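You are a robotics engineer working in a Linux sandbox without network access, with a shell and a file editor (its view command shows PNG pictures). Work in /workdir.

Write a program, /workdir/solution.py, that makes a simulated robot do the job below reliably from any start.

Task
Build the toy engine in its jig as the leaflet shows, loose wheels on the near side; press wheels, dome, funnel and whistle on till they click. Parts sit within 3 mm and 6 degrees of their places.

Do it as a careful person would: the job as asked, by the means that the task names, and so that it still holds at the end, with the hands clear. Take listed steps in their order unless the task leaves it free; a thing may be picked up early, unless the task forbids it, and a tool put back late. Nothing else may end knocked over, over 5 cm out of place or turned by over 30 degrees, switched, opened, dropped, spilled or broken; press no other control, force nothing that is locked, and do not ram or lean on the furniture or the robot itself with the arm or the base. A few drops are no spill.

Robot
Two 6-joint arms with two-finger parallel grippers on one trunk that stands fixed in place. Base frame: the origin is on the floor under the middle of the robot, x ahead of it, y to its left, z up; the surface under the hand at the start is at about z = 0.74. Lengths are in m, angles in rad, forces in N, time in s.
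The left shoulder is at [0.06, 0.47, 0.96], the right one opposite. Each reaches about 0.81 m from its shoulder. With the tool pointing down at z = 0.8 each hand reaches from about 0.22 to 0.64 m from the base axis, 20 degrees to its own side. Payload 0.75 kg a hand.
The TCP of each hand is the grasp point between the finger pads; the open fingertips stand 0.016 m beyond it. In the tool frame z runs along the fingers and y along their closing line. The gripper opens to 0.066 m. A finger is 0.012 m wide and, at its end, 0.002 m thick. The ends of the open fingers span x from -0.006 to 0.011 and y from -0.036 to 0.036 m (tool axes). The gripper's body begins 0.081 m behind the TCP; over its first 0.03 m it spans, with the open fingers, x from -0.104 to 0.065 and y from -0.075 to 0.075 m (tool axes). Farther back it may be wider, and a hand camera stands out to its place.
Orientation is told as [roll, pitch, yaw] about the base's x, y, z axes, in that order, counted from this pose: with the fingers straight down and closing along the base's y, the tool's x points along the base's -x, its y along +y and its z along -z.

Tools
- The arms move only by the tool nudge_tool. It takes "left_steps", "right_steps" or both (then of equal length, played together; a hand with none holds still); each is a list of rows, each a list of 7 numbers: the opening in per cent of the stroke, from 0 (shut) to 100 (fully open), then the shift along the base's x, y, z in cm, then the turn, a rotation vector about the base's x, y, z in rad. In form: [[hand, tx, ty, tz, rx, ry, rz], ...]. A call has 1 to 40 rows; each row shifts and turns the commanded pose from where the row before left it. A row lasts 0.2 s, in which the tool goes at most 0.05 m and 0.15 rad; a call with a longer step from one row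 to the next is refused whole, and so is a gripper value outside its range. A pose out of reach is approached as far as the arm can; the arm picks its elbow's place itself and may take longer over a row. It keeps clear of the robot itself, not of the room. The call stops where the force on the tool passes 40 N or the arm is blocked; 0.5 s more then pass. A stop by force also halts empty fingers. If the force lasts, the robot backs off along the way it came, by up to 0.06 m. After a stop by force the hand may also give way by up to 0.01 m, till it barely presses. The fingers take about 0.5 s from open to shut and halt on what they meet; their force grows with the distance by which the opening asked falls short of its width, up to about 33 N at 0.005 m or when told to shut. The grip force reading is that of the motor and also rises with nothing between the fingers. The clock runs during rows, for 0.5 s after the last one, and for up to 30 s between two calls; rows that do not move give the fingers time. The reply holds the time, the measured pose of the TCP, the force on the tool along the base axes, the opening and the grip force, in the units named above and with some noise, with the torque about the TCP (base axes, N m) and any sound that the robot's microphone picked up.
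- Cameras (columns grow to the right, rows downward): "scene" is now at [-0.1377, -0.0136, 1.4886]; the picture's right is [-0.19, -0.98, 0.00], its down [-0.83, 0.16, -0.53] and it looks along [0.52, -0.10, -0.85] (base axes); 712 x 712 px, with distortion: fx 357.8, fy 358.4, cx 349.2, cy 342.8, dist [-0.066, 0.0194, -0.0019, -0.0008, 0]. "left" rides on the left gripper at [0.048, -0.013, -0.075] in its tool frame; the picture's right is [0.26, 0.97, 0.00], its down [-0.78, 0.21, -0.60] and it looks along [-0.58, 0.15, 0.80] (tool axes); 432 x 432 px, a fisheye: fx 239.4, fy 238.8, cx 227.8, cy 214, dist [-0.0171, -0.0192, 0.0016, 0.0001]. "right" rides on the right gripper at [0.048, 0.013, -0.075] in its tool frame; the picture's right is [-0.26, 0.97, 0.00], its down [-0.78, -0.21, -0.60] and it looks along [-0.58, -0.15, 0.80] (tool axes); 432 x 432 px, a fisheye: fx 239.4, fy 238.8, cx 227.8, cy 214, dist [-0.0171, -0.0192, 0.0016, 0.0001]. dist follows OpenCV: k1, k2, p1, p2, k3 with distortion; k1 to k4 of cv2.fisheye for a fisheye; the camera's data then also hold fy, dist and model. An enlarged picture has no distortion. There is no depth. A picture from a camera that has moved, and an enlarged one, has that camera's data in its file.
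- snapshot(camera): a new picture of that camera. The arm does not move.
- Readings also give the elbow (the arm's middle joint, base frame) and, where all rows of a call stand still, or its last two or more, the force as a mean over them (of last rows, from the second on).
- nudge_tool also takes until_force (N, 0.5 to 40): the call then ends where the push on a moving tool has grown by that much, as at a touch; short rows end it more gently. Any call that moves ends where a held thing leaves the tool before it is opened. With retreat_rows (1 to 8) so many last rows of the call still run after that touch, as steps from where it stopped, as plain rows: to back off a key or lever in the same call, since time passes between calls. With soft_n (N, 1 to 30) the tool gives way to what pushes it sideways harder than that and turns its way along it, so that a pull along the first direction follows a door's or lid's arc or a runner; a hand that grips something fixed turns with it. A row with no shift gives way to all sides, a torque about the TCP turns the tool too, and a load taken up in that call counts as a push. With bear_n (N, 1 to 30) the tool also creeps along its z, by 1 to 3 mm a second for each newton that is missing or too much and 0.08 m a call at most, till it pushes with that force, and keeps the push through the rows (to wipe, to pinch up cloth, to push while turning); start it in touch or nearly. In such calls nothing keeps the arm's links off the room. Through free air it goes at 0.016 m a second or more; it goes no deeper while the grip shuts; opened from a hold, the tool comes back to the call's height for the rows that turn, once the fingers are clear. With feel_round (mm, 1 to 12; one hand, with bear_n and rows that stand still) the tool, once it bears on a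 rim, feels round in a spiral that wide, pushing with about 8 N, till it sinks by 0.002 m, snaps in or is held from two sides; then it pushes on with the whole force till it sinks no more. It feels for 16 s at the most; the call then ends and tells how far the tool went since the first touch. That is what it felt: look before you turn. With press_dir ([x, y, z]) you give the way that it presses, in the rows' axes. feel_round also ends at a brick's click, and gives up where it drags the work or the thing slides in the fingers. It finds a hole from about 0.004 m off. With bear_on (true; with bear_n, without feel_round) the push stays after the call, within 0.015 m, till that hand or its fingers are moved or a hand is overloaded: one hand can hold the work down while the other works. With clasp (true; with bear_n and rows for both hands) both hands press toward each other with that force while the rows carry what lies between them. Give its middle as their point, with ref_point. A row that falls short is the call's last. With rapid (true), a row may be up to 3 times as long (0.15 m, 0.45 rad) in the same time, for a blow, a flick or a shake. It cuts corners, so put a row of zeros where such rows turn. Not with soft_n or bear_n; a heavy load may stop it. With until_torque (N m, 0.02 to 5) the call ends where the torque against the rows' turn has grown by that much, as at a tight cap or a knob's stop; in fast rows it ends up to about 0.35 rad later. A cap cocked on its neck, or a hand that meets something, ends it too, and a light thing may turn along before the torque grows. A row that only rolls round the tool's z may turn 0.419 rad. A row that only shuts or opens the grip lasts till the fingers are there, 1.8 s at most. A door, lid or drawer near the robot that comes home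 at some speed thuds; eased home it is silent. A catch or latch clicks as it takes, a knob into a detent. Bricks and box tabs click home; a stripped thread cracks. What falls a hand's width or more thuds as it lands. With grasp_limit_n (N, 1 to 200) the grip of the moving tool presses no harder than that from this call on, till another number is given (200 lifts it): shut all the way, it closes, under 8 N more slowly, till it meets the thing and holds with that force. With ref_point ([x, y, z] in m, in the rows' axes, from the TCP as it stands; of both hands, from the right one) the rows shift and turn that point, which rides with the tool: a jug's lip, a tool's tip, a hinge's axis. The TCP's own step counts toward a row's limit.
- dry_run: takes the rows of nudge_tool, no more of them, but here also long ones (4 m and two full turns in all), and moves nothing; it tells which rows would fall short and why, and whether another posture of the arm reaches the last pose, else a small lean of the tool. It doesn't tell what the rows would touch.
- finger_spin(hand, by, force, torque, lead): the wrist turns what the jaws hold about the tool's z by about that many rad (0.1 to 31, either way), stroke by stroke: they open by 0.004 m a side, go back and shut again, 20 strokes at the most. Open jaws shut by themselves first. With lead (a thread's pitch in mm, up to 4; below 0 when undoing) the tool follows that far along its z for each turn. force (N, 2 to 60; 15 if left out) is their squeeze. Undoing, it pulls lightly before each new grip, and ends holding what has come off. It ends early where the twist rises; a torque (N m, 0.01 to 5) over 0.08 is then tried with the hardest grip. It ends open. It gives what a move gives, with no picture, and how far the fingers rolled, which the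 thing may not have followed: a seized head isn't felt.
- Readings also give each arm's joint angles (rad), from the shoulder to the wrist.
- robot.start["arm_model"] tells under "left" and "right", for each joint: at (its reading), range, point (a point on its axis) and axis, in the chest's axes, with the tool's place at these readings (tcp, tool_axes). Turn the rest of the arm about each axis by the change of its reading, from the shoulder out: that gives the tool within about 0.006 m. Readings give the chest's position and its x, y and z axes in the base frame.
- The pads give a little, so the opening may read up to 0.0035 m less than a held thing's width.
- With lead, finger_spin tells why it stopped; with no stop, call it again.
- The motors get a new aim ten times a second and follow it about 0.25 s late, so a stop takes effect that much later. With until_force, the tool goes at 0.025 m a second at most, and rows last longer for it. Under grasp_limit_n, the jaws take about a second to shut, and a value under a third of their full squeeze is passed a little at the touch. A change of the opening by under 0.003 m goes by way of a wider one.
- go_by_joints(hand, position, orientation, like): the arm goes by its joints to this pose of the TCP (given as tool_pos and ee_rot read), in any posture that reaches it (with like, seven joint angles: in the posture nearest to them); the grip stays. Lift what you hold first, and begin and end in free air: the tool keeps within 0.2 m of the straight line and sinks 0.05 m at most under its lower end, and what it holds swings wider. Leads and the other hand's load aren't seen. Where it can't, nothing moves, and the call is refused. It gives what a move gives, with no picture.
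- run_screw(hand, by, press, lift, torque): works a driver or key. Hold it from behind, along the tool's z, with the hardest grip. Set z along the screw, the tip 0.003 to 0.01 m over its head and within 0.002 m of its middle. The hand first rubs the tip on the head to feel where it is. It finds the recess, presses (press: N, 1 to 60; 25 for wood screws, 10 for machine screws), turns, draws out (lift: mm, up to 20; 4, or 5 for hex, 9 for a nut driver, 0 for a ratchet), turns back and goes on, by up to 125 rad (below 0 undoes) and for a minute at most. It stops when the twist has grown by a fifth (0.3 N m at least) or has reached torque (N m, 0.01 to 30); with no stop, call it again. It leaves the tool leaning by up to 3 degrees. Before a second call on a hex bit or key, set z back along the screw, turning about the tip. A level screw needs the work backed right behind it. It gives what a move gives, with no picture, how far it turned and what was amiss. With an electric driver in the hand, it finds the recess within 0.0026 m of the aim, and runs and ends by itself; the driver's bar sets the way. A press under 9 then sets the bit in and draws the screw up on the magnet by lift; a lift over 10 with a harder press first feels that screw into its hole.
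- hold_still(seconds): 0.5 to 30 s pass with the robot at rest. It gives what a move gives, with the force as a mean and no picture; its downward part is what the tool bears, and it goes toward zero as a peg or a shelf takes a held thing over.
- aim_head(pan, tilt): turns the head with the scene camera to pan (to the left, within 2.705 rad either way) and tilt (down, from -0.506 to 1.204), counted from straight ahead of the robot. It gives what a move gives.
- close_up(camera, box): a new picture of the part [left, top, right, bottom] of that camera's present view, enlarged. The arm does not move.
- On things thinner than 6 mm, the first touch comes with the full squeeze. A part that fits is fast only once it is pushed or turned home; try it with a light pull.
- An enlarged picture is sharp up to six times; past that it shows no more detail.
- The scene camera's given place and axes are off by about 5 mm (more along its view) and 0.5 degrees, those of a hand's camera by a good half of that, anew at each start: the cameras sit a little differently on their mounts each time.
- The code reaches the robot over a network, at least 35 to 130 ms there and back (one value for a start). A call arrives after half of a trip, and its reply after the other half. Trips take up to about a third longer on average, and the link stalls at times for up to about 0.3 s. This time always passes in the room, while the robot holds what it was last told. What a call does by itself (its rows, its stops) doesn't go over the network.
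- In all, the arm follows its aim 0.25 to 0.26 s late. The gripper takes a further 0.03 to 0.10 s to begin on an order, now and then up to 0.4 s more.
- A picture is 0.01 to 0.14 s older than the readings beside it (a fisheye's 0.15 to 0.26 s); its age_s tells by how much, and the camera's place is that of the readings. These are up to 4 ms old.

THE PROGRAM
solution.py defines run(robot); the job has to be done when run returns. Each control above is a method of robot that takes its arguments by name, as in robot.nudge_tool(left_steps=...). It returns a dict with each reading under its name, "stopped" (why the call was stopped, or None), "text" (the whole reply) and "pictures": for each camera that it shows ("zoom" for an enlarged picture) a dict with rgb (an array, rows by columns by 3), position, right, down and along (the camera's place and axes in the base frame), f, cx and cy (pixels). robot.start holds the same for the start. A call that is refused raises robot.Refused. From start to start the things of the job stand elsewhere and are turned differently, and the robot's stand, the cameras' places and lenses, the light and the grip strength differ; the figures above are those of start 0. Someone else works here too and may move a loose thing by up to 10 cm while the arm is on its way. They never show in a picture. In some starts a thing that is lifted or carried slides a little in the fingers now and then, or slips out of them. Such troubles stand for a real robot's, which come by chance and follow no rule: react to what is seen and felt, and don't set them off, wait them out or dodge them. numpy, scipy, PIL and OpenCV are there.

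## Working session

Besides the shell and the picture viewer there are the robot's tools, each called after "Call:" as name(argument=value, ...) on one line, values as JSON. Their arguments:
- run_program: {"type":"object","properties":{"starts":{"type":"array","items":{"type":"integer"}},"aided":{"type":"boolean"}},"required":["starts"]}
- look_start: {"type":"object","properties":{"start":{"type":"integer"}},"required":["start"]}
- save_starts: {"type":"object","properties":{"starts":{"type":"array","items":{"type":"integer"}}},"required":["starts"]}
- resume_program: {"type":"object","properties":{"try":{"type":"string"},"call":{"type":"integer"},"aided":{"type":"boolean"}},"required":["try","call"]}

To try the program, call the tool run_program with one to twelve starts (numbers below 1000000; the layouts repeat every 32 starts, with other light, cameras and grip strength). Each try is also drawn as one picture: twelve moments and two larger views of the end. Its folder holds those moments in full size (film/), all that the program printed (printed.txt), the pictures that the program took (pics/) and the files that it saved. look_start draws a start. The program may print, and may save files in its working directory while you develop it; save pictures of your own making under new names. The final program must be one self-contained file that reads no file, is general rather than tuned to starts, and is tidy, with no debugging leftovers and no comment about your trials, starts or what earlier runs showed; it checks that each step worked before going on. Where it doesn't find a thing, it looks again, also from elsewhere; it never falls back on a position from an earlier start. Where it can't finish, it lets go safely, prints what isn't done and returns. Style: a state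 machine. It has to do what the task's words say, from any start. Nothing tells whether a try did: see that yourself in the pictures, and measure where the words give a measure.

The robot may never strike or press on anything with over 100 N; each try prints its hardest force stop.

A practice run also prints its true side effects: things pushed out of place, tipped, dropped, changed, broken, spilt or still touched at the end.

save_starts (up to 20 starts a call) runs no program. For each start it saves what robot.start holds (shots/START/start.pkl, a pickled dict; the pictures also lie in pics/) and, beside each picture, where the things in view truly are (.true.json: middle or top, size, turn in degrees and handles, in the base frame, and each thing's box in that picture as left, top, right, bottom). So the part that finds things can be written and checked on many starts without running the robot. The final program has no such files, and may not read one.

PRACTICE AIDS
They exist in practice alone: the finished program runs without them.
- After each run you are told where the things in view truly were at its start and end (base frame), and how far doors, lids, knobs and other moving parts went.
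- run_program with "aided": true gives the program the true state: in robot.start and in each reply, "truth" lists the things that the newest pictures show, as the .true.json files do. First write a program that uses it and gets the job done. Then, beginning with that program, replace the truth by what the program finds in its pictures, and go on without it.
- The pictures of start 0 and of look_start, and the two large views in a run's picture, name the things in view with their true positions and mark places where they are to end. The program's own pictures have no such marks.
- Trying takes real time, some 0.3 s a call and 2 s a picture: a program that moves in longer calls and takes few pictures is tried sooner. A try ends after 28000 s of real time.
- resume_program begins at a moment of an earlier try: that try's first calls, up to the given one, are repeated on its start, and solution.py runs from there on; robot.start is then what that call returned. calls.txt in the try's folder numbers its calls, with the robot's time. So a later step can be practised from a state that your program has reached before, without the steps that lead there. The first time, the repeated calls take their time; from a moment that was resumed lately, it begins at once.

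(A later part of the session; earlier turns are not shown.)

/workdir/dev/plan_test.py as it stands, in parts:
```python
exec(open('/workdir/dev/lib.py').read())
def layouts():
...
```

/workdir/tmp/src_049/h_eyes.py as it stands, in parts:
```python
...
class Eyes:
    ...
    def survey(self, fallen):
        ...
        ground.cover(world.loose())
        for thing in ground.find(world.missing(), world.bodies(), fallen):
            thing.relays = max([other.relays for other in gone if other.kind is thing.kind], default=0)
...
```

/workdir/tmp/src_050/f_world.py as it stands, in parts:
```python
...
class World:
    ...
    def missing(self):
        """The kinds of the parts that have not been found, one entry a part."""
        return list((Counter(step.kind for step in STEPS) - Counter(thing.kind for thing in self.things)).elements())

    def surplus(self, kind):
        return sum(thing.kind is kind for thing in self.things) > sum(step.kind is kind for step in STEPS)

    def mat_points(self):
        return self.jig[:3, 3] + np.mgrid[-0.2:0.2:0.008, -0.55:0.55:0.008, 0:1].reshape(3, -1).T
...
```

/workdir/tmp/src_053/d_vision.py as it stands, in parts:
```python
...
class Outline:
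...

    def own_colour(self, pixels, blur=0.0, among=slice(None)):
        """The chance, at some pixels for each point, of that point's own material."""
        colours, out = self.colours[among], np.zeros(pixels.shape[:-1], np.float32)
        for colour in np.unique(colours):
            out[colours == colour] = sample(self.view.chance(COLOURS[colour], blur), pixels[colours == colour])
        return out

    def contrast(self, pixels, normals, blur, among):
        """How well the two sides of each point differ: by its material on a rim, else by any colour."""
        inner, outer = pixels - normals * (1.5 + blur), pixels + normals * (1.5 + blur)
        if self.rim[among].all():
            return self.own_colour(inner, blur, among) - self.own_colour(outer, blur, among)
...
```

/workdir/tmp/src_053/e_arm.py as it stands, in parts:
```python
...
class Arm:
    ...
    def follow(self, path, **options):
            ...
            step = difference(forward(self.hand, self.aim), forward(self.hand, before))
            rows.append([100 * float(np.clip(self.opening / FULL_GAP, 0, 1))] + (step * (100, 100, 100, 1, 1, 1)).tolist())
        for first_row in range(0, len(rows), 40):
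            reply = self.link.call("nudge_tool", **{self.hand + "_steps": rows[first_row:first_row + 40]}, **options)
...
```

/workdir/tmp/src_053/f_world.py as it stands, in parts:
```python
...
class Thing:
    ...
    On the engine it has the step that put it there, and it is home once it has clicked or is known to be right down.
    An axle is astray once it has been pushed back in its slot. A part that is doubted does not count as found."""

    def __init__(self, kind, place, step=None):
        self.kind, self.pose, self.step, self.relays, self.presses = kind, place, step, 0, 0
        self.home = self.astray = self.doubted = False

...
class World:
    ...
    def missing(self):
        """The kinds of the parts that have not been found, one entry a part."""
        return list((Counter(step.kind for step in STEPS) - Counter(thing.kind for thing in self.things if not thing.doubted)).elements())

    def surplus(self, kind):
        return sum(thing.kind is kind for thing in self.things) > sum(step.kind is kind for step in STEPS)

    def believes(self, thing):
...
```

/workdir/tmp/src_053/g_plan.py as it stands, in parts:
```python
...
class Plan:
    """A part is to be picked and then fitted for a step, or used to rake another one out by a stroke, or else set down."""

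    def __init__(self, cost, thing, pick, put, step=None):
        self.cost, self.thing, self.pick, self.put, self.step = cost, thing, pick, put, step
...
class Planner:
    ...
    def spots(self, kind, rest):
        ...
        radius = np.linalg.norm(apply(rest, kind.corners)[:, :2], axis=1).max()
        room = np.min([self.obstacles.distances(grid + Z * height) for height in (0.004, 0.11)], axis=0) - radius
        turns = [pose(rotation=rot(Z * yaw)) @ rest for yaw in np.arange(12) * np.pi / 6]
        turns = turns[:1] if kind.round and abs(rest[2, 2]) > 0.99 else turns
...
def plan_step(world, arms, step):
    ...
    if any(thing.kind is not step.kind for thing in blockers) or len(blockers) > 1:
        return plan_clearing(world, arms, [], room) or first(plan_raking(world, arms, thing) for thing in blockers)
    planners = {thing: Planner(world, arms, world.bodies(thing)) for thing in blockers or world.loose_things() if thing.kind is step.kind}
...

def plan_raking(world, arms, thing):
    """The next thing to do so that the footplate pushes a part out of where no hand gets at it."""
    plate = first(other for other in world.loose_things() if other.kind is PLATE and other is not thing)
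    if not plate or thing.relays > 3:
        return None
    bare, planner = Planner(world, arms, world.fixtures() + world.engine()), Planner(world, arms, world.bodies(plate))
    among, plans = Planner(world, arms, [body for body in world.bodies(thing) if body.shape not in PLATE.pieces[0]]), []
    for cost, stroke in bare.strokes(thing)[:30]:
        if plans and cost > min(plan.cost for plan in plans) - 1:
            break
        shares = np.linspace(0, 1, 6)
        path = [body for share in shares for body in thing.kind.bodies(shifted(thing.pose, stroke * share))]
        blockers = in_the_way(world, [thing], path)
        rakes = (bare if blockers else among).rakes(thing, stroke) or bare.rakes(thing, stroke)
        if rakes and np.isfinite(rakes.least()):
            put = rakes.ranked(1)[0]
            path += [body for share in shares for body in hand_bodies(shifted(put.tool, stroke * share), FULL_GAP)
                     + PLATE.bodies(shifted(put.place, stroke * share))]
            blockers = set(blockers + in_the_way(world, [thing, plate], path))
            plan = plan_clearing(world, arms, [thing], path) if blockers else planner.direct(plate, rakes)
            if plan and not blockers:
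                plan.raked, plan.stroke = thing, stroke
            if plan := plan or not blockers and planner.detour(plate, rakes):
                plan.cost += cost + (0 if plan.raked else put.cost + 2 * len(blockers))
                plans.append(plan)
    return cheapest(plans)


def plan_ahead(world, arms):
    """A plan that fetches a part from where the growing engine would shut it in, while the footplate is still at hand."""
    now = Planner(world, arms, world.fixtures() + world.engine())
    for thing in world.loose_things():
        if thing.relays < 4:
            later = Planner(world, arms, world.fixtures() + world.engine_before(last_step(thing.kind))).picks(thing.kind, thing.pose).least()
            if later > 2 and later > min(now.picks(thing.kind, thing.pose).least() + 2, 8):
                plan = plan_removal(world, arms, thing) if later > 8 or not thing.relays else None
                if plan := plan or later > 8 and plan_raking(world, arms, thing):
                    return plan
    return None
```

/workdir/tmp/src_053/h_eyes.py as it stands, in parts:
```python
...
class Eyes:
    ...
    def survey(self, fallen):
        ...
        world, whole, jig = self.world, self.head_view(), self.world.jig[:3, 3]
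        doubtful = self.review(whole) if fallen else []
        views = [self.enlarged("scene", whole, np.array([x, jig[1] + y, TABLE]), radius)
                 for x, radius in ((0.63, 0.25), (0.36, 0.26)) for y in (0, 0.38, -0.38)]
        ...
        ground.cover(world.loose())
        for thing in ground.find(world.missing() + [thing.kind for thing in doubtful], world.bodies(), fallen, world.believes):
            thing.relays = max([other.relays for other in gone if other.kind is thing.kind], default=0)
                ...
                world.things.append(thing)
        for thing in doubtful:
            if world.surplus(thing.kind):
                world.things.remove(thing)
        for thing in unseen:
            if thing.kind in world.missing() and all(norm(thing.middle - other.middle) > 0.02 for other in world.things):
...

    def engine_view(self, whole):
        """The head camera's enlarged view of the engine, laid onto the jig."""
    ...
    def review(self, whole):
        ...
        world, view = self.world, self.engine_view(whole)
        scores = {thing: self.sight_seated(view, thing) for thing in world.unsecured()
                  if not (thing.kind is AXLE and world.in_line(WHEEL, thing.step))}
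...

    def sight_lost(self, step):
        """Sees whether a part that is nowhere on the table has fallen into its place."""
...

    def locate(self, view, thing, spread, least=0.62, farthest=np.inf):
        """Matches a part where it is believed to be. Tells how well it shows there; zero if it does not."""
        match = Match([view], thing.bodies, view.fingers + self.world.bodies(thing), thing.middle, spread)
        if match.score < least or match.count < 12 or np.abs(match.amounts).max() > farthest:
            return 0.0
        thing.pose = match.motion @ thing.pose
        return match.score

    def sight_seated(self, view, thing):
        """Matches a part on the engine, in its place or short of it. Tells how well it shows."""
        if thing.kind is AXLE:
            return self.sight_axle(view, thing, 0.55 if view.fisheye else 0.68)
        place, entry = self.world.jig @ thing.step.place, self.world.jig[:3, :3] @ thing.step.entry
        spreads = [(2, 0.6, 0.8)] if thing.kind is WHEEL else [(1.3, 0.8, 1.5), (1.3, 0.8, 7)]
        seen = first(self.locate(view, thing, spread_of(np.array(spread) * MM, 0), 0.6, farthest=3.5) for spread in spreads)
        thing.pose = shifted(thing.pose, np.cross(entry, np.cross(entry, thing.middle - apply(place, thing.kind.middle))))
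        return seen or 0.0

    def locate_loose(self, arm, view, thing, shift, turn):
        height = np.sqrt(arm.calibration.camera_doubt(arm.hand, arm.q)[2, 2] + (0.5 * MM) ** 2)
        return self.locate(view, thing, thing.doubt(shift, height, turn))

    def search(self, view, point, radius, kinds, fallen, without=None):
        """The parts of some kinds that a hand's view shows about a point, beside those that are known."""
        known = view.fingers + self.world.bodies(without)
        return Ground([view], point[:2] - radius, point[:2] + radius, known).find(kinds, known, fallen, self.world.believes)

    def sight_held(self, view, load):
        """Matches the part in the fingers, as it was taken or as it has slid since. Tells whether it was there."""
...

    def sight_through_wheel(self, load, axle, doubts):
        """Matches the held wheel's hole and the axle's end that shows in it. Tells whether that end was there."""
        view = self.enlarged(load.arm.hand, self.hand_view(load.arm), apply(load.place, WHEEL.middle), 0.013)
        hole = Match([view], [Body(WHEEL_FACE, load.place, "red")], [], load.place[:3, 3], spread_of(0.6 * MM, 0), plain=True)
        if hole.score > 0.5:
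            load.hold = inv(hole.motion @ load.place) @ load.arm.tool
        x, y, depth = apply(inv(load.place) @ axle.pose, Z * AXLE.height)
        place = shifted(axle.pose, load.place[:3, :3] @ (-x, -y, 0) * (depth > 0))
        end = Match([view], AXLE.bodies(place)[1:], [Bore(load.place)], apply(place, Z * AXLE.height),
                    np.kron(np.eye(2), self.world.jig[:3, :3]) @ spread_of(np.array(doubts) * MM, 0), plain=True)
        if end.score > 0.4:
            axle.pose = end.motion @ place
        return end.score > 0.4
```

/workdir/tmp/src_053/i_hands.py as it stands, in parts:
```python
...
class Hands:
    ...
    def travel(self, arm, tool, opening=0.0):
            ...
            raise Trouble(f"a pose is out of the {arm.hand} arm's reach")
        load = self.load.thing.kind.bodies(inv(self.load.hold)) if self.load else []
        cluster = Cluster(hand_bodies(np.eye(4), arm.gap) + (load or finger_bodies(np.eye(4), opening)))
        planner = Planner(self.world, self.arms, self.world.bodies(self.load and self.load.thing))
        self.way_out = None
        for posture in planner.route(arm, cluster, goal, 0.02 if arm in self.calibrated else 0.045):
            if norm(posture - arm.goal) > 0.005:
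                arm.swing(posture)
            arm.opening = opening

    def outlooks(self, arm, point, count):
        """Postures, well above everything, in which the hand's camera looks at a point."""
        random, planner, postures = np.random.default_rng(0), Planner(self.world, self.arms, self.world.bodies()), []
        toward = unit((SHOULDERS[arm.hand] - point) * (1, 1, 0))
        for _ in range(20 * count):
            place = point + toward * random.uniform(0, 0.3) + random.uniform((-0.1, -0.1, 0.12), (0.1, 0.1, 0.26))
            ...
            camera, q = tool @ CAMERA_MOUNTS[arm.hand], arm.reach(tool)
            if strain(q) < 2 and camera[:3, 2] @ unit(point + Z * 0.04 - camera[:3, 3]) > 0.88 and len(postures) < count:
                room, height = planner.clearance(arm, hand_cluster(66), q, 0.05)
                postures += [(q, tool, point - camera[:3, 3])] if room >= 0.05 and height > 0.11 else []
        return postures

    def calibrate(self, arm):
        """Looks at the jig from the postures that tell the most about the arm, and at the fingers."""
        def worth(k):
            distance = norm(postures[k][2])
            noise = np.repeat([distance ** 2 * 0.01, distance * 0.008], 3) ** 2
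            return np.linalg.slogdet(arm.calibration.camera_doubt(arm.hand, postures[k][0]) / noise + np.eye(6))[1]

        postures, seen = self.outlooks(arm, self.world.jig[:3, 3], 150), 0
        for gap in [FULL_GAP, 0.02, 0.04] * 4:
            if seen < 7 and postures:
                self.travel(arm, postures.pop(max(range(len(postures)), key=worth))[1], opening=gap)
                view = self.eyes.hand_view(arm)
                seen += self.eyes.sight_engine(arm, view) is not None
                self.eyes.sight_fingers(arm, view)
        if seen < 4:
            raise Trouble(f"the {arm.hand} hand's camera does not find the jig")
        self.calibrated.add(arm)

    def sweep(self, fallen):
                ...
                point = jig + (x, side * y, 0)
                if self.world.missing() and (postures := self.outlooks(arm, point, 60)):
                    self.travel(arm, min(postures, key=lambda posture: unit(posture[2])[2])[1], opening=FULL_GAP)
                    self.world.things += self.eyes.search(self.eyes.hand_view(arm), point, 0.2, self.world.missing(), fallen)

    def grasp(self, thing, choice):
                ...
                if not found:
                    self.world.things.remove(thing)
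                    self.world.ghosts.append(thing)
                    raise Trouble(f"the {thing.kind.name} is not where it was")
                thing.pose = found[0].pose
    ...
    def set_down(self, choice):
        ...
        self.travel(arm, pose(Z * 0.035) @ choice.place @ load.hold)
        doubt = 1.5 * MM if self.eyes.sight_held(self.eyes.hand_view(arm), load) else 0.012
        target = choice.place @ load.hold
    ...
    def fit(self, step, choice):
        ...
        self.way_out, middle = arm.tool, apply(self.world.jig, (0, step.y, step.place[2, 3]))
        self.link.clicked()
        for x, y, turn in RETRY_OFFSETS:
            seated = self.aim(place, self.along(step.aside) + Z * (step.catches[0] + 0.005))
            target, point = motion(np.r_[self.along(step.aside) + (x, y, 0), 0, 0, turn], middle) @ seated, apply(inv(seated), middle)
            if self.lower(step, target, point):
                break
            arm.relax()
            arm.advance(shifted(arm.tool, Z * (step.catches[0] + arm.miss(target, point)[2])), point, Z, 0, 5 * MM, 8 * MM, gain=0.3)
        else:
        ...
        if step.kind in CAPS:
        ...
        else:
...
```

View /workdir/tmp/m.png

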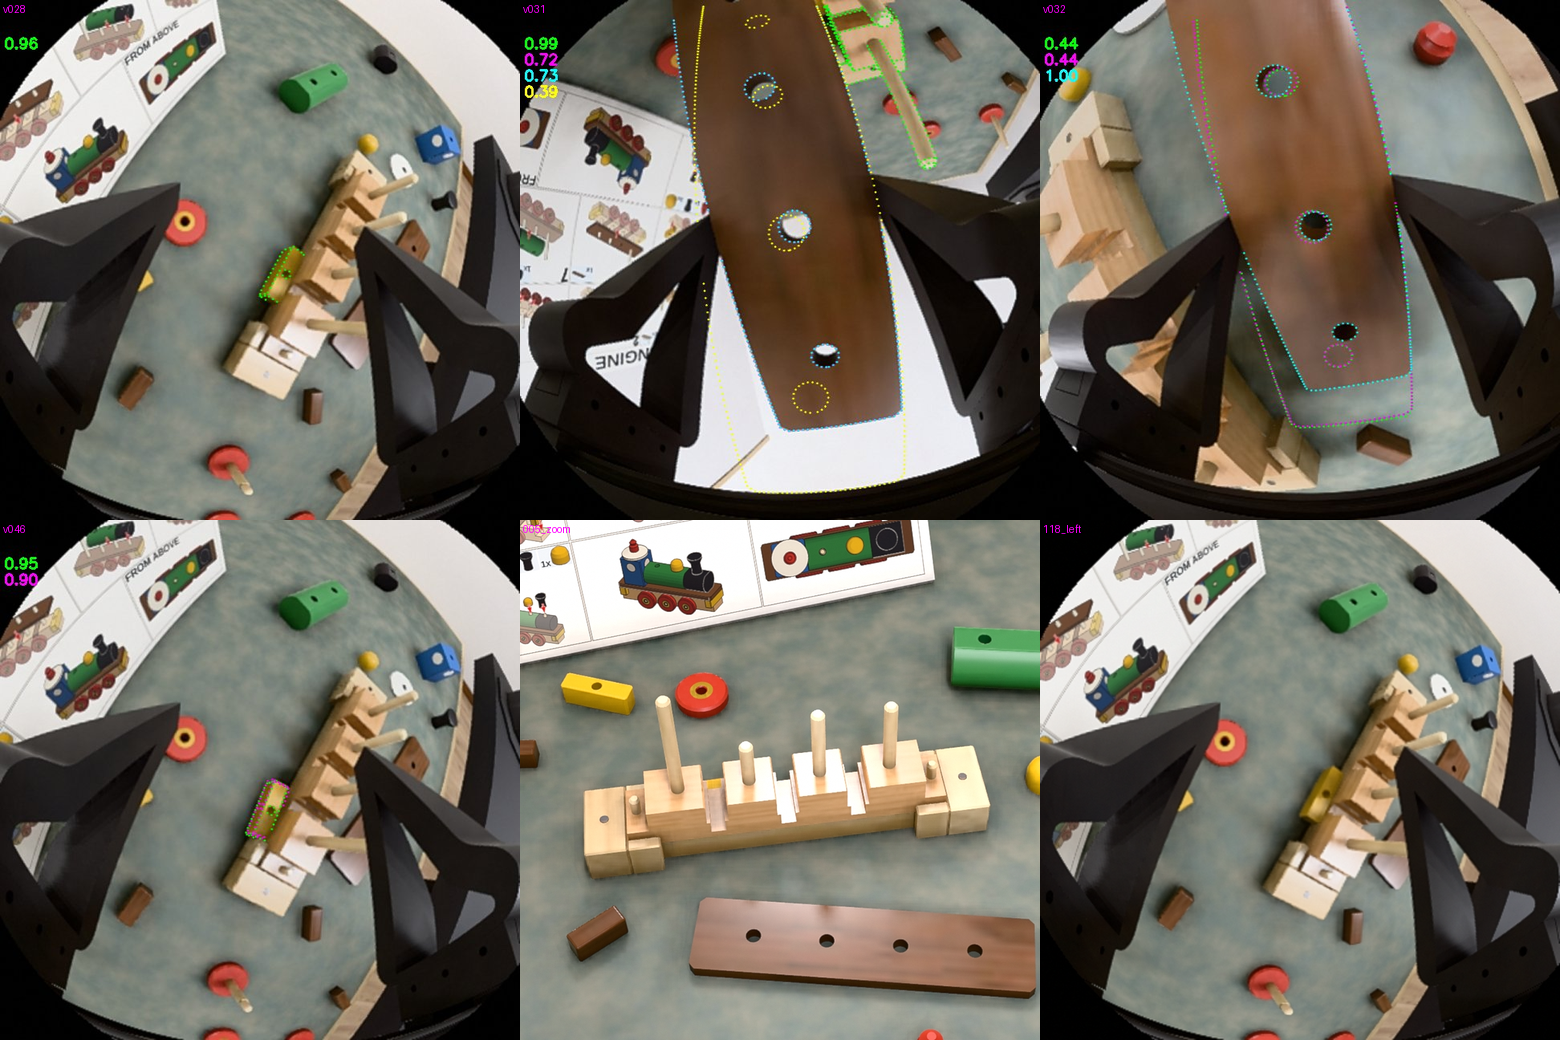

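```bash
cd /workdir; cat > tmp/e.py <<'EOF'
import sys; sys.path.insert(0,'/workdir/dev')
from ed import *
# vision
method('d','own_colour','''
    def own_colour(self, pixels, blur=0.0, among=slice(None)):
        """The chance, at some pixels for each point, of that point's own material. Yellow in glare looks like wood."""
        colours, out = self.colours[among], np.zeros(pixels.shape[:-1], np.float32)
        for colour in np.unique(colours):
            own = colours == colour
            out[own] = sample(self.view.chance(COLOURS[colour], blur), pixels[own])
            if COLOURS[colour] == "yellow":
                out[own] += 0.5 * sample(self.view.chance("wood", blur), pixels[own])
        return out
''')
# arm
sub('e','''            rows.append([100 * float(np.clip(self.opening / FULL_GAP, 0, 1))] + (step * (100, 100, 100, 1, 1, 1)).tolist())
''','''            count = int(max(norm(step[:3]) / 0.048, norm(step[3:]) / 0.145)) + 1
            rows += [[100 * float(np.clip(self.opening / FULL_GAP, 0, 1))] + (step * (100, 100, 100, 1, 1, 1) / count).tolist()] * count
''')
# world
sub('f''_','''    An axle is astray once it has been pushed back in its slot. A part that is doubted does not count as found."""''','''    An axle is astray once it has been pushed back in its slot."""''')
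sub('f_','self.home = self.astray = self.doubted = False','self.home = self.astray = False')
sub('f_','''Counter(thing.kind for thing in self.things if not thing.doubted)).elements())

    def surplus(self, kind):
        return sum(thing.kind is kind for thing in self.things) > sum(step.kind is kind for step in STEPS)
''','''Counter(thing.kind for thing in self.things)).elements())

    def forget(self, thing):
        self.things.remove(thing)
        self.ghosts.append(thing)
''')
# eyes
sub('h','''        doubtful = self.review(whole) if fallen else []
''','')
sub('h','ground.find(world.missing() + [thing.kind for thing in doubtful], world.bodies()','ground.find(world.missing(), world.bodies()')
sub('h','''        for thing in doubtful:
            if world.surplus(thing.kind):
                world.things.remove(thing)
''','')
method('h','review','')
method('h','sight_lost','')
method('h','engine_view','''
    def engine_view(self):
        """The head camera's enlarged view of the engine, laid onto the jig."""
        world = self.world
        view = self.enlarged("scene", self.head_view(), world.jig[:3, 3] + Z * 0.07, 0.15)
        match = Match([view], world.engine()[:1], world.engine()[1:] + world.loose(), world.jig[:3, 3] + Z * 0.04, spread_of(4 * MM, 0.008))
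        if match.score > 0.5:
            view.pose = inv(match.motion) @ view.pose
        return view
''')
method('h','sight_seated','''
    def sight_seated(self, view, thing):
        """Matches a part on the engine, in its place or short of it. Tells whether it shows."""
        if thing.kind is AXLE:
            return self.sight_axle(view, thing, 0.55)
        place, entry = self.world.jig @ thing.step.place, self.world.jig[:3, :3] @ thing.step.entry
        spreads = ([((2, 0.6, 0.8), 0), ((3, 1, 1.5), (0, 0.1, 0.06))] if thing.kind is WHEEL
                   else [((1.3, 0.8, 1.5), 0), ((1.3, 0.8, 7), 0)])
        seen = any(self.locate(view, thing, spread_of(np.array(shift) * MM, turn), 0.6, farthest=5) for shift, turn in spreads)
        thing.pose = shifted(place, entry * (entry @ (thing.middle - apply(place, thing.kind.middle))))
        return seen

    def confirm(self, arm, whole, thing):
        """Whether a hand's view from above shows a part about where it is believed to be."""
        self.sight_engine(arm, whole, without=thing)
        view = self.enlarged(arm.hand, whole, thing.middle, 0.03 + np.ptp(thing.kind.corners, axis=0).max() / 2)
        if not thing.step:
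            return self.locate_loose(arm, view, thing, 4 * MM, 0.05)
        return self.sight_axle(view, thing, 0.6, rough=True) if thing.kind is AXLE else self.sight_seated(view, thing)
''')
method('h','locate','''
    def locate(self, view, thing, spread, least=0.62, farthest=np.inf):
        """Matches a part where it is believed to be. Tells whether it shows there."""
        match = Match([view], thing.bodies, view.fingers + self.world.bodies(thing), thing.middle, spread)
        if match.score < least or match.count < 12 or np.abs(match.amounts).max() > farthest:
            return False
        thing.pose = match.motion @ thing.pose
        return True
''')
method('h','sight_held','''
    def sight_held(self, view, load, doubt=1.0):
        """Matches the part in the fingers, as it was taken or as it has slid since. Tells how well it shows."""
        tool, kind = load.arm.tool, load.thing.kind
        place = tool @ inv(load.taken)

        def match(slide, swing, tilt):
            spread = np.kron(np.eye(2), tool[:3, :3]) @ spread_of((slide, 0.4 * MM, slide), (tilt, swing, tilt))
            if kind is AXLE:
                spread[:3] -= 0.9 * np.outer(place[:3, 2], place[:3, 2]) @ spread[:3]
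            return Match([view], kind.bodies(place), view.fingers + self.world.bodies(load.thing),
                         apply(tool, (PAD_MIDDLE, 0, FINGERTIP - 3 * MM)), spread, plain=kind is AXLE)

        sure, best = 0.55 if kind is AXLE else 0.78, match(*np.array([0.5 * MM, 0.008, 0.005]) * doubt)
        if best.score < 0.85:
            slid = max((match(*sizes) for sizes in ((1.5 * MM, 0.03, 0.015), (5 * MM, 0.2, 0.02))), key=lambda option: option.score)
            if slid.score > max(sure, best.score + 0.15):
                best, load.taken = slid, inv(slid.motion @ place) @ tool
        if best.score > sure:
            load.hold = inv(best.motion @ place) @ tool
        return best.score
''')
method('h','sight_axle','''
    def sight_axle(self, view, axle, least, rough=False):
        """Matches an axle in its slot, where it tips over the chassis' far edge: its shaft, or roughly by its wheel. Tells whether it shows."""
        motions = np.array([[0.6 * MM, 0, 0, 0, 0, 0], [0.7 * MM, 0, 0, 0, 0.045, 0], [0, 0.4 * MM, 0, 0, 0, 0],
                            [0, 0, 0, 0, 0, 0.01], [0, 0, 0.2 * MM, 0, 0, 0]]).T * (2.5 if rough else 1)
        match = Match([view], axle.bodies if rough else axle.bodies[1:], view.fingers + self.world.bodies(axle),
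                      apply(self.world.jig, (0.02, axle.step.y, 0.028)), np.kron(np.eye(2), self.world.jig[:3, :3]) @ motions, plain=not rough)
        if match.score > least:
            axle.pose = match.motion @ axle.pose
        return match.score > least
''')
method('h','sight_through_wheel','''
    def sight_through_wheel(self, load, axle, doubts):
        """Matches the held wheel's hole and the axle's end that shows in it. Tells of each whether it was there."""
        def sight_hole():
            hole = Match([view], [Body(WHEEL_FACE, load.place, "red")], [], load.place[:3, 3], spread_of(0.6 * MM, 0), plain=True)
            if hole.score > 0.5:
                load.hold = inv(hole.motion @ load.place) @ load.arm.tool
            return hole.score > 0.5

        whole = self.hand_view(load.arm)
        view = self.enlarged(load.arm.hand, whole, apply(load.place, WHEEL.middle), 0.013)
        held = sight_hole() or (self.sight_held(whole, load) > 0.8) | sight_hole()
        x, y, depth = apply(inv(load.place) @ axle.pose, Z * AXLE.height)
        place = shifted(axle.pose, load.place[:3, :3] @ (-x, -y, 0) * (depth > 0))
        end = Match([view], AXLE.bodies(place)[1:], [Bore(load.place)], apply(place, Z * AXLE.height),
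                    np.kron(np.eye(2), self.world.jig[:3, :3]) @ spread_of(np.array(doubts) * MM, 0), plain=True)
        if held and end.score > 0.4:
            axle.pose = end.motion @ place
        return held, held and end.score > 0.4
''')
# hands
sub('i','''            if strain(q) < 2 and camera[:3, 2] @ unit(point + Z * 0.04 - camera[:3, 3]) > 0.88 and len(postures) < count:
                room, height = planner.clearance(arm, hand_cluster(66), q, 0.05)
                postures += [(q, tool, point - camera[:3, 3])] if room >= 0.05 and height > 0.11 else []
        return postures
''','''            if strain(q) < 2 and camera[:3, 2] @ unit(point + Z * 0.04 - camera[:3, 3]) > 0.88 and len(postures) < count:
                room, height = planner.clearance(arm, hand_cluster(66), q, 0.05)
                postures += [(q, tool, point - camera[:3, 3])] if room >= 0.05 and height > 0.11 else []
        return postures

    def look_down(self, arm, point):
        """The hand's view of a point from steeply above and past the fingers; None if it cannot look there."""
        def flaw(posture):
            _, tool, sight = posture
            around = point + np.r_[np.eye(3), -np.eye(3)] * 0.025
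            return unit(sight)[2] + sum(finger.hides(point - sight, around).mean() for finger in finger_bodies(tool, FULL_GAP))

        if not (postures := self.outlooks(arm, point, 60)):
            return None
        self.travel(arm, min(postures, key=flaw)[1], opening=FULL_GAP)
        return self.eyes.hand_view(arm)

    def examine(self, thing):
        """Looks for a part where it is believed to be, with one hand's camera and then the other's. Tells whether it is there."""
        arms = sorted(self.arms, key=lambda arm: norm(SHOULDERS[arm.hand] - thing.middle) - 0.1 * (arm is self.out))
        return any((view := self.look_down(arm, thing.middle)) and self.eyes.confirm(arm, view, thing) for arm in arms)
''')
sub('i','''                if self.world.missing() and (postures := self.outlooks(arm, point, 60)):
                    self.travel(arm, min(postures, key=lambda posture: unit(posture[2])[2])[1], opening=FULL_GAP)
                    self.world.things += self.eyes.search(self.eyes.hand_view(arm), point, 0.2, self.world.missing(), fallen)
''','''                if self.world.missing() and (view := self.look_down(arm, point)):
                    self.world.things += self.eyes.search(view, point, 0.2, self.world.missing(), fallen)
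''')
sub('i','''                    self.world.things.remove(thing)
                    self.world.ghosts.append(thing)
''','''                    self.world.forget(thing)
''')
method('i','look','''
    def check_hold(self, view, doubt=1.0):
        """Sees how the part is held. Tells how well it shows."""
        load = self.load
        load.thing.pose = load.place
        close = self.eyes.enlarged(load.arm.hand, view, load.thing.middle, 0.035) if load.thing.kind is AXLE else view
        return self.eyes.sight_held(close, load, doubt) if load.firm else 0.0

    def learn_hold(self):
        """Sees how the part has been taken while it is still over the table, where it shows best."""
        if self.check_hold(self.eyes.hand_view(self.load.arm), doubt=2.4) < 0.45:
            raise Trouble(f"the {self.load.thing.kind.name} has not come up in the fingers as it was taken")
        self.load.taken = self.load.hold

    def look(self, seat=np.eye(4)):
        """Checks the part in the fingers. Gives its seat on the engine, as the same picture shows it."""
        load, view = self.load, self.eyes.hand_view(self.load.arm)
        load.thing.pose = load.place
        fix = self.eyes.sight_engine(load.arm, view)
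        if self.check_hold(view) < 0.45:
            raise Trouble(f"the {load.thing.kind.name} is not in the fingers as it was")
        return view, seat if fix is None else fix @ seat
''')
sub('i','doubt = 1.5 * MM if self.eyes.sight_held(self.eyes.hand_view(arm), load) else 0.012','doubt = 1.5 * MM if self.check_hold(self.eyes.hand_view(arm), doubt=2.0) > 0.6 else 0.012')
sub('i','''        load = self.load
        for _ in range(3):
            place = pose(-Z * step.short) @ choice.place
            self.travel(load.arm, pose(self.along(offset)) @ place @ load.hold)
            view, _ = self.look()
            if (np.abs(difference(load.hold, choice.grasp.tool)) < tolerance(2, 2, 2, 0.04)).all():
                break
            planner = Planner(self.world, [load.arm], self.world.bodies(load.thing))
            choices = planner.fits(step, [(load.arm, load.grasp.slid(load.hold))]).ranked(1)
            if not choices:
                raise Trouble(f"the {step.kind.name} has slid too far in the fingers")
            choice = choices[0]
''','''        load = self.load
        self.learn_hold()
        for _ in range(3):
            place = pose(-Z * step.short) @ choice.place
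            self.travel(load.arm, pose(self.along(offset)) @ place @ load.hold)
            view, _ = self.look()
            if (slide := np.abs(difference(load.hold, choice.grasp.tool) / tolerance(2, 2, 2, 0.04)).max()) < 1:
                break
            planner = Planner(self.world, [load.arm], self.world.bodies(load.thing))
            choices = planner.fits(step, [(load.arm, load.grasp.slid(load.hold))]).ranked(1)
            if not choices and slide > 2:
                raise Trouble(f"the {step.kind.name} has slid too far in the fingers")
            choice = first(choices) or choice
''')
sub('i','''        for allowed in np.linspace(0.5, 1.4, 10) * MM:
            seen = self.eyes.sight_through_wheel(load, axle, (0.2, 0.8, 1.2)) or seen
            hub = inv(load.hold)[:3, 3]
            if (left := miss()[:3] @ way) < 3.5 * MM and norm(aside()) < allowed and seen:
                break
            arm.steer(miss(max(left - 4 * MM, 2.3 * MM)), hub, fine)
        else:
            raise Trouble(f"{step} does not line up with its axle")
        start, stride, axle.astray = axle.middle, left + 2.5 * MM, True
        for _ in range(6):
            arm.steer(np.r_[0.7 * aside(), 0, 0, 0], hub, fine, way * stride)
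            self.eyes.sight_through_wheel(load, axle, (1.0, 0.4, 0.4))
''','''        for looks, allowed in enumerate(np.linspace(0.5, 1.4, 10) * MM):
            held, shows = self.eyes.sight_through_wheel(load, axle, (0.2, 0.8, 1.2))
            seen, hub = seen or shows, inv(load.hold)[:3, 3]
            if (left := miss()[:3] @ way) < 3.5 * MM and norm(aside()) < allowed and held and seen:
                break
            if looks > 2 and not seen:
                raise Trouble(f"the axle for {step} does not show")
            arm.steer(miss(max(left - 4 * MM, 2.3 * MM)), hub, fine)
        else:
            raise Trouble(f"{step} does not line up with its axle")
        start, stride, depth, axle.astray = axle.middle, left + 2.5 * MM, -left, True
        for _ in range(6):
            arm.steer(np.r_[0.7 * aside(), 0, 0, 0], hub, fine, way * stride)
            if depth < 1 * MM and norm(aside()) > 2.6 * MM:
                raise Trouble(f"{step} has missed its axle")
            self.eyes.sight_through_wheel(load, axle, (1.0, 0.4, 0.4))
''')
sub('i','np.array([-2.3 * MM, (load.place','np.array([-0.8 * MM, (load.place')
sub('i','''    def pinch(self, wheel, bearing, grip):
        """Presses a wheel onto its axle: one fingertip bears on the far wheel's tread while the other closes on the hub."""
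''','''    def pinch(self, wheel):
        """Presses a wheel onto its axle: one fingertip bears on the far wheel's tread while the other closes on the hub."""
''')
sub('i','''        self.link.clicked()
        for force, drag in ((2.5, 2), (5, 4), (8, 5), (bearing, 5.5)):
            arm.bear(-outward * force - self.along(X) * drag, tip)
        arm.set_gap(arm.gap - 6.5 * MM, grip)
        arm.relax()
        arm.set_gap(FULL_GAP)
        self.withdraw()
        wheel.home = axle.home = self.link.clicked()
        if wheel.home:
            wheel.pose = world.jig @ wheel.step.place
''','''        clicked = self.squeeze(arm, tip, outward)
        arm.relax()
        arm.set_gap(FULL_GAP)
        self.withdraw()
        wheel.home = axle.home = clicked or self.link.clicked()
        if wheel.home:
            wheel.pose = world.jig @ wheel.step.place

    def squeeze(self, arm, tip, outward):
        """Bears on the tread, dragging the fingertip so that the wheelset does not tip, and closes. Tells whether it has clicked."""
        def stray():
            return (apply(inv(self.world.jig) @ arm.tool, tip * (1, arm.gap / FULL_GAP, 1))[0] - 23.5 * MM) / MM

        self.link.clicked()
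        for bearing in (2.5, 5, 8, 12, 16):
            arm.bear(-outward * bearing - self.along(X) * np.clip(min(0.6 * bearing, 4.5) + 1.5 * stray(), 0, 9), tip)
        opening = arm.gap - 7.5 * MM
        for grip, bearing, push in ((12, 16, 0), (12, 21, 2), (16, 21, 2)):
            if not -3 < stray() < 4:
                break
            arm.set_gap(opening, grip)
            if self.link.clicked():
                return True
            arm.bear(-outward * bearing + self.along(X) * push, tip)
            if self.link.clicked():
                return True
        return False
''')
# job
sub('j','''PINCH_FORCES = ((12, 9), (18, 14), (22, 16))
''','')
sub('j','self.hands.pinch(thing, *PINCH_FORCES[min(thing.presses, len(PINCH_FORCES)) - 1])','self.hands.pinch(thing)')
sub('j','"""Presses home a part that has not clicked or is not right down, harder at each try."""','"""Presses home a part that has not clicked or is not right down."""')
sub('j','''            for thing in world.loose_things():
                thing.doubted |= thing.kind is step.kind
            raise Trouble(f"there is no way to fit {step}")
        return self.pick
''','''            return self.doubt
        return self.verify if self.plan.raked else self.pick

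    def doubt(self):
        """There is no plan: the parts that are needed, and those by the jig, may not lie as they seemed to."""
        world, step = self.world, self.world.next_step
        beside = in_the_way(world, [], [Body(APRON, world.jig)])
        for thing in world.loose_things():
            if (thing.kind is step.kind or thing in beside) and not self.hands.examine(thing):
                world.forget(thing)
        raise Trouble(f"there is no way to fit {step}")

    def verify(self):
        """Has a close look at a part before it is pushed about."""
        thing, before = self.plan.raked, self.plan.raked.middle
        if not self.hands.examine(thing):
            self.world.forget(thing)
            raise Trouble(f"the {thing.kind.name} is not where it was")
        return self.choose if norm(thing.middle - before) > 4 * MM else self.pick if self.plan.pick else self.shove
''')
sub('j','''    def fit(self):
''','''    def shove(self):
        self.hands.shove(self.plan)
        return self.survey

    def fit(self):
''')
method('j','survey','''
    def survey(self):
        """Checks the parts on the engine that may have come off, and then those on the table."""
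        world = self.world
        for thing in world.unsecured():
            if thing.kind is AXLE and world.in_line(WHEEL, thing.step):
                continue
            if not self.hands.examine(thing):
                world.things.remove(thing)
            thing.astray |= thing.kind is AXLE and abs(thing.pose[2, 2]) > 0.18
        self.hands.park()
        self.eyes.survey(fallen=True)
        self.hands.sweep(fallen=True)
        if (step := world.next_step) and step.kind in world.missing():
            if self.hands.examine(dropped_in := Thing(step.kind, world.jig @ step.place, step)):
                world.things.append(dropped_in)
        self.unsure = False
        return self.choose
''')
method('j','finish','''
    def finish(self):
        self.hands.park()
        view = self.eyes.engine_view()
        unseen = [str(thing.step) for thing in self.world.things
                  if thing.kind in (WHEEL, *CAPS) and not (self.eyes.sight_seated(view, thing) or self.hands.examine(thing))]
        self.hands.park()
        print("The engine is built." if not unseen else f"All is fitted, but the last pictures do not confirm {', '.join(unseen)}.")
''')
# plan: keep off the table's near edge
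sub('g','''        room = np.min([self.obstacles.distances(grid + Z * height) for height in (0.004, 0.11)], axis=0) - radius
''','''        to_edge = grid[:, 0] - grid[0, 0] + 0.05
        room = np.min([self.obstacles.distances(grid + Z * height) for height in (0.004, 0.11)] + [to_edge], axis=0) - radius
''')
EOF
python3 tmp/e.py && python3 dev/mk.py clean; cat dev/plan_test.py
```

```text
2586 lines
exec(open('/workdir/dev/lib.py').read())
def layouts():
    S,W=pickle.load(open('/workdir/tmp/col.pkl','rb')); W=dict(W)
    for f in sorted(glob.glob('/workdir/runs/*/world.pkl')): W[int(f.split('/')[-2].split('start')[1])%32]=pickle.load(open(f,'rb'))
    return W
def fake_arms(jig):
    cal=Calibration(jig[:3,3]); arms=[]
    for h in HANDS:
        a=Arm.__new__(Arm); a.hand=h; a.calibration=cal; a.q=a.goal=a.reach(PARKING[h]); arms.append(a)
    return arms
def world_of(st):
    W=layouts(); w=World(); w.jig=W[st][0]; w.leaflet=W[st][1]; w.things=[Thing(kind_of(n),p) for n,p in W[st][2]]; return w
def lean(c): return round(np.degrees(np.arccos(-c.tool[2,2])))
def why(w,arms,t,step):
    pl=Planner(w,arms,w.bodies(t)); picks,fits=pl.fetches(t),pl.fits(step)
    return f'[at {t.middle[:2]} picks {np.isfinite(picks.bounds).sum()}/{len(picks.ranked(3))} fits {np.isfinite(fits.bounds).sum()}/{len(fits.ranked(3))}]'
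def simulate(w,arms):
    out=[]
    for step in STEPS:
        if step.kind is KEEPER and step.y>0:
            for s in STEPS[3:6]:
                c=Planner(w,arms,w.fixtures()+w.loose()+[b for t in w.things if t.step and t.step.y!=s.y for b in t.bodies]+[Body(JIG,w.jig)]).pinches(s)
                out.append('PINCH NOPLAN' if c is None else f'pinch {c.arm.hand[0]}{lean(c)} {c.cost:.1f}')
        for n in range(12):
            c=[t for t in w.things if t.kind is step.kind and not t.step]
            if not c: out.append(step.kind.name+' none'); break
            t0=time.time(); ahead=plan_ahead(w,arms) if step in (STEPS[0],STEPS[11]) else None; p=ahead or plan_step(w,arms,step)
            if p is None or n==11: t=c[0]; out.append(f'{step} NOPLAN '+why(w,arms,t,step)); t.step=step; t.pose=w.jig@step.place; break
            t=p.thing
            out.append(f'{t.kind.name[:3]} {p.pick.arm.hand[0]}{lean(p.pick)}>{lean(p.put)} {p.pick.cost:.1f}+{p.put.cost:.1f}'+('' if p.step else f' RAKE {p.raked.kind.name} {mm(p.stroke[:2]).round()} dip {np.degrees(np.arcsin(min(1,abs(p.put.place[2,0])))):.0f}' if p.raked else ' AHEAD' if ahead else ' REL' if t.kind is step.kind else ' CLEAR')+(' %.0fs'%(time.time()-t0) if time.time()-t0>4 else ''))
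            if p.step: t.step=step; t.pose=w.jig@step.place; break
            if p.raked:
                p.raked.pose=shifted(p.raked.pose,p.stroke)
                p.raked.relays+=1
            else: t.pose=p.put.place; t.relays+=1
    return out
if __name__=='__main__':
  t0=time.time(); print({k.name:len(grasps_of(k)) for k in KINDS},'%.1fs'%(time.time()-t0))
  for st in map(int,sys.argv[1:]):
    w=world_of(st); arms=fake_arms(w.jig); t0=time.time(); out=simulate(w,arms)
    print(st,w.jig[:2,3],'%.0fs'%(time.time()-t0),'rel',sum('REL' in o for o in out),'ahead',sum('AHEAD' in o for o in out),'clear',sum('CLEAR' in o for o in out),'; '.join(o for o in out if 'NOPLAN' in o or 'RAKE' in o or 'CLEAR' in o or 'AHEAD' in o or 'none' in o or max(map(float,__import__('re').findall(r'\d+\.\d',o)))>3.5) if os.environ.get('Q') else '; '.join(out),flush=True)
```

```bash
cd /workdir; cat > tmp/e.py <<'EOF'
import sys; sys.path.insert(0,'/workdir/dev')
from ed import *
method('g','pokes','''
    def touches(self, bodies, tools, stroke):
        """The best of some poses, backed off as far as need be, in which the shut fingers end a stroke against some bodies."""
        part, best = Cluster(bodies), None
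        options = [(cost, arm, tool) for arm in self.arms for cost, tool in zip(posture_costs(arm, tools, Z * 0.03 - stroke), tools)]
        for cost, arm, tool in sorted(options, key=lambda option: option[0]):
            if cost >= (best.cost if best else np.inf):
                break
            if self.obstacles.clearance(hand_cluster(0), shifted(tool, -stroke), 1 * MM) < 0:
                continue
            backs = (back for back in np.arange(0, 0.012, 0.5 * MM)
                     if part.clearance(hand_cluster(0), shifted(tool, -unit(stroke) * back), 1 * MM) > 0)
            if (back := next(backs, None)) is not None:
                end = shifted(tool, -unit(stroke) * back)
                way = [shifted(end, -stroke * share) for share in np.linspace(0, 1, 2 + int(norm(stroke) / 0.025))]
                cost += (back / 0.005) ** 2 + self.crowding(arm, 0, way + [shifted(way[-1], Z * 0.03)])
                best = cheapest([best, Choice(cost, arm, Grasp(np.eye(4), 0, 0), end)])
        return best

    def pokes(self, thing, hub, radius, stroke):
        """The best way to push a part on the engine along a stroke, with the fingertips at a radius above a hub."""
        tools = []
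        for lean, tilt, quarter in itertools.product(np.arange(-36, 37, 12) * DEG, np.arange(0, 37, 12) * DEG, range(4)):
            leaning = self.world.jig[:3, :3] @ rot(X * lean)
            turn = leaning @ rot(-Y * tilt) @ rot(Z * quarter * np.pi / 2) @ DOWN
            tools.append(pose(hub + leaning[:, 2] * radius - turn @ PADS, turn))
        return self.touches(thing.bodies, np.array(tools), stroke)

    def shoves(self, thing, stroke):
        """The best way to push a loose part along a stroke with the fingertips, which start a little behind it."""
        way, moved = unit(stroke), shifted(thing.pose, stroke)
        rear = thing.middle + stroke + way * ((apply(thing.pose, thing.kind.corners) - thing.middle) @ way).min()
        turns = [about_z(heading) @ about_y(lean) @ about_z(spin - heading) @ DOWN for lean in np.radians((0, 15, 30, 45, 60))
                 for heading in np.arange(16 if lean else 1) * np.pi / 8 for spin in np.arange(8) * np.pi / 4]
        tools = [pose(np.r_[rear[:2], TABLE + 6 * MM] + np.cross(Z, way) * aside - turn @ PADS, turn) for turn in turns for aside in (0, 4 * MM, -4 * MM)]
        return self.touches(thing.kind.bodies(moved), np.array(tools), stroke + way * 8 * MM)
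''')
sub('g','''    """A part is to be picked and then fitted for a step, or used to rake another one out by a stroke, or else set down."""''',
'''    """A part is to be picked and then fitted for a step, or used to rake another one out by a stroke, or else set down.

    With no pick, the fingers themselves do the raking."""''')
method('g','plan_raking','''
def plan_raking(world, arms, thing):
    """The next thing to do so that a part is pushed out of where no hand can pick it."""
    strokes = Planner(world, arms, world.fixtures() + world.engine()).strokes(thing)[:30] if thing.relays < 5 else []
    return plan_by_fingers(world, arms, thing, strokes) or plan_by_footplate(world, arms, thing, strokes)


def swept(thing, stroke):
    return [body for share in np.linspace(0, 1, 6) for body in thing.kind.bodies(shifted(thing.pose, stroke * share))]


def plan_by_fingers(world, arms, thing, strokes):
    """A plan that pushes a part along one of some strokes with the fingertips."""
    planner = Planner(world, arms, world.bodies(thing))
    for cost, stroke in strokes[:12]:
        if not in_the_way(world, [thing], swept(thing, stroke)) and (put := planner.shoves(thing, stroke)) and put.cost < 8:
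            plan = Plan(cost + put.cost, thing, None, put)
            plan.raked, plan.stroke = thing, stroke
            return plan
    return None


def plan_by_footplate(world, arms, thing, strokes):
    """The next thing to do so that the footplate pushes a part along one of some strokes."""
    plate = first(other for other in world.loose_things() if other.kind is PLATE and other is not thing)
    if not plate:
        return None
    bare, planner = Planner(world, arms, world.fixtures() + world.engine()), Planner(world, arms, world.bodies(plate))
    among, plans = Planner(world, arms, [body for body in world.bodies(thing) if body.shape not in PLATE.pieces[0]]), []
    for cost, stroke in strokes:
        if plans and cost > min(plan.cost for plan in plans) - 1:
            break
        path = swept(thing, stroke)
        blockers = in_the_way(world, [thing], path)
        rakes = (bare if blockers else among).rakes(thing, stroke) or bare.rakes(thing, stroke)
        if rakes and np.isfinite(rakes.least()):
            put = rakes.ranked(1)[0]
            path += [body for share in np.linspace(0, 1, 6) for body in hand_bodies(shifted(put.tool, stroke * share), FULL_GAP)
                     + PLATE.bodies(shifted(put.place, stroke * share))]
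            blockers = set(blockers + in_the_way(world, [thing, plate], path))
            plan = plan_clearing(world, arms, [thing], path) if blockers else planner.direct(plate, rakes)
            if plan and not blockers:
                plan.raked, plan.stroke = thing, stroke
            if plan := plan or not blockers and planner.detour(plate, rakes):
                plan.cost += cost + (0 if plan.raked else put.cost + 2 * len(blockers))
                plans.append(plan)
    return cheapest(plans)
''',indent=0)
method('i','poke','''
    def stroke(self, thing, choice, stroke, beyond, stride):
        """Takes the shut fingers along a stroke to a pose, and beyond if nothing stops them. Tells how far short they came to rest."""
        arm, start = choice.arm, shifted(choice.tool, -stroke)
        self.travel(arm, shifted(start, Z * 0.025))
        self.way_out = arm.tool
        self.eyes.sight_engine(arm, self.eyes.hand_view(arm), without=thing)
        arm.glide(shifted(start, Z * 5 * MM))
        arm.settle(start, tolerance(1.5, 1.5, 1, 0.03), PADS, tries=3)
        arm.advance(choice.tool, PADS, unit(stroke), -beyond, stride, 1.5 * stride)
        return arm.miss(choice.tool, PADS)[:3] @ unit(stroke)

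    def shove(self, plan):
        """Pushes a part over the table with the fingertips."""
        thing, way = plan.raked, unit(plan.stroke)
        thing.relays += 1
        short = self.stroke(thing, plan.put, plan.stroke + way * 8 * MM, 0, 5 * MM)
        thing.pose, self.way_out = shifted(thing.pose, plan.stroke - way * short), shifted(self.out.tool, Z * 0.03 - way * 0.01)
        self.out.relax()
        self.out.shift(-way * 8 * MM)
        self.withdraw()

    def poke(self, thing, hub, radius, stroke):
        """Pushes a part toward its place with the fingertips, and stays there. Tells how far short they came to rest."""
        thing.pose = self.world.jig @ thing.step.place
        choice = Planner(self.world, self.arms, self.world.bodies(thing)).pokes(thing, apply(thing.pose, hub), radius, stroke)
        return choice and self.stroke(thing, choice, stroke, 5 * MM, 3 * MM)
''')
EOF
python3 tmp/e.py && cat > tmp/t8.py <<'EOF'
exec(open('/workdir/dev/st.py').read())
exec(open('/workdir/dev/plan_test.py').read().split("if __name__")[0])
for call in (97,170):
    job=state('053_start8',call); w=job.world
    t=[t for t in w.things if t.kind is BEAM and norm(t.middle[:2]-(.46,0))<.03][0]
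    print(mm(apply(inv(w.jig),t.middle)),w.jig[:3,3]); t0=time.time()
    st=Planner(w,job.arms,w.fixtures()+w.engine()).strokes(t); print('%.0fs'%(time.time()-t0),[(round(c,1),mm(s[:2]).round().tolist()) for c,s in st[:12]])
    pl=Planner(w,job.arms,w.bodies(t))
    for c,s in st[:8]:
        t0=time.time(); p=pl.shoves(t,s); print(mm(s[:2]).round(),p and (p.arm.hand,lean(p),round(p.cost,1),p.tool[:3,2]),'%.0fs'%(time.time()-t0),[x.kind.name for x in in_the_way(w,[t],swept(t,s))])
EOF
python3 tmp/t8.py
```

```text
[27.  38.2  9.8] [ 0.43 -0.05  0.74]
5s [(np.float64(1.6), [40.0, 97.0]), (np.float64(1.7), [66.0, -45.0]), (np.float64(1.8), [21.0, 103.0]), (np.float64(2.1), [74.0, -31.0]), (np.float64(2.2), [78.0, -16.0]), (np.float64(2.7), [20.0, -103.0]), (np.float64(3.4), [45.0, 66.0]), (np.float64(3.5), [46.0, 30.0]), (np.float64(3.5), [51.0, 21.0]), (np.float64(3.6), [56.0, -57.0]), (np.float64(3.7), [54.0, 11.0]), (np.float64(3.7), [39.0, 39.0])]
[40. 97.] None 0s []
[ 66. -45.] None 0s []
[ 21. 103.] None 0s []
[ 74. -31.] None 0s []
[ 78. -16.] None 0s ['wheel']
[  20. -103.] None 0s []
[45. 66.] None 0s []
[46. 30.] None 0s []
[30.6 64.1  9.8] [ 0.43 -0.05  0.74]
4s [(np.float64(1.3), [45.0, 66.0]), (np.float64(2.5), [40.0, -97.0]), (np.float64(2.6), [30.0, -152.0]), (np.float64(3.2), [46.0, 30.0]), (np.float64(3.2), [39.0, 39.0]), (np.float64(3.3), [51.0, 21.0]), (np.float64(3.3), [31.0, 74.0]), (np.float64(3.5), [54.0, 11.0]), (np.float64(3.6), [55.0, -0.0]), (np.float64(3.7), [54.0, -11.0]), (np.float64(3.7), [44.0, -67.0]), (np.float64(3.9), [46.0, -31.0])]
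[45. 66.] None 0s []
[ 40. -97.] None 0s []
[  30. -152.] None 0s []
[46. 30.] None 0s []
[39. 39.] None 0s []
[51. 21.] None 0s []
[31. 74.] None 0s []
[54. 11.] None 0s []
```

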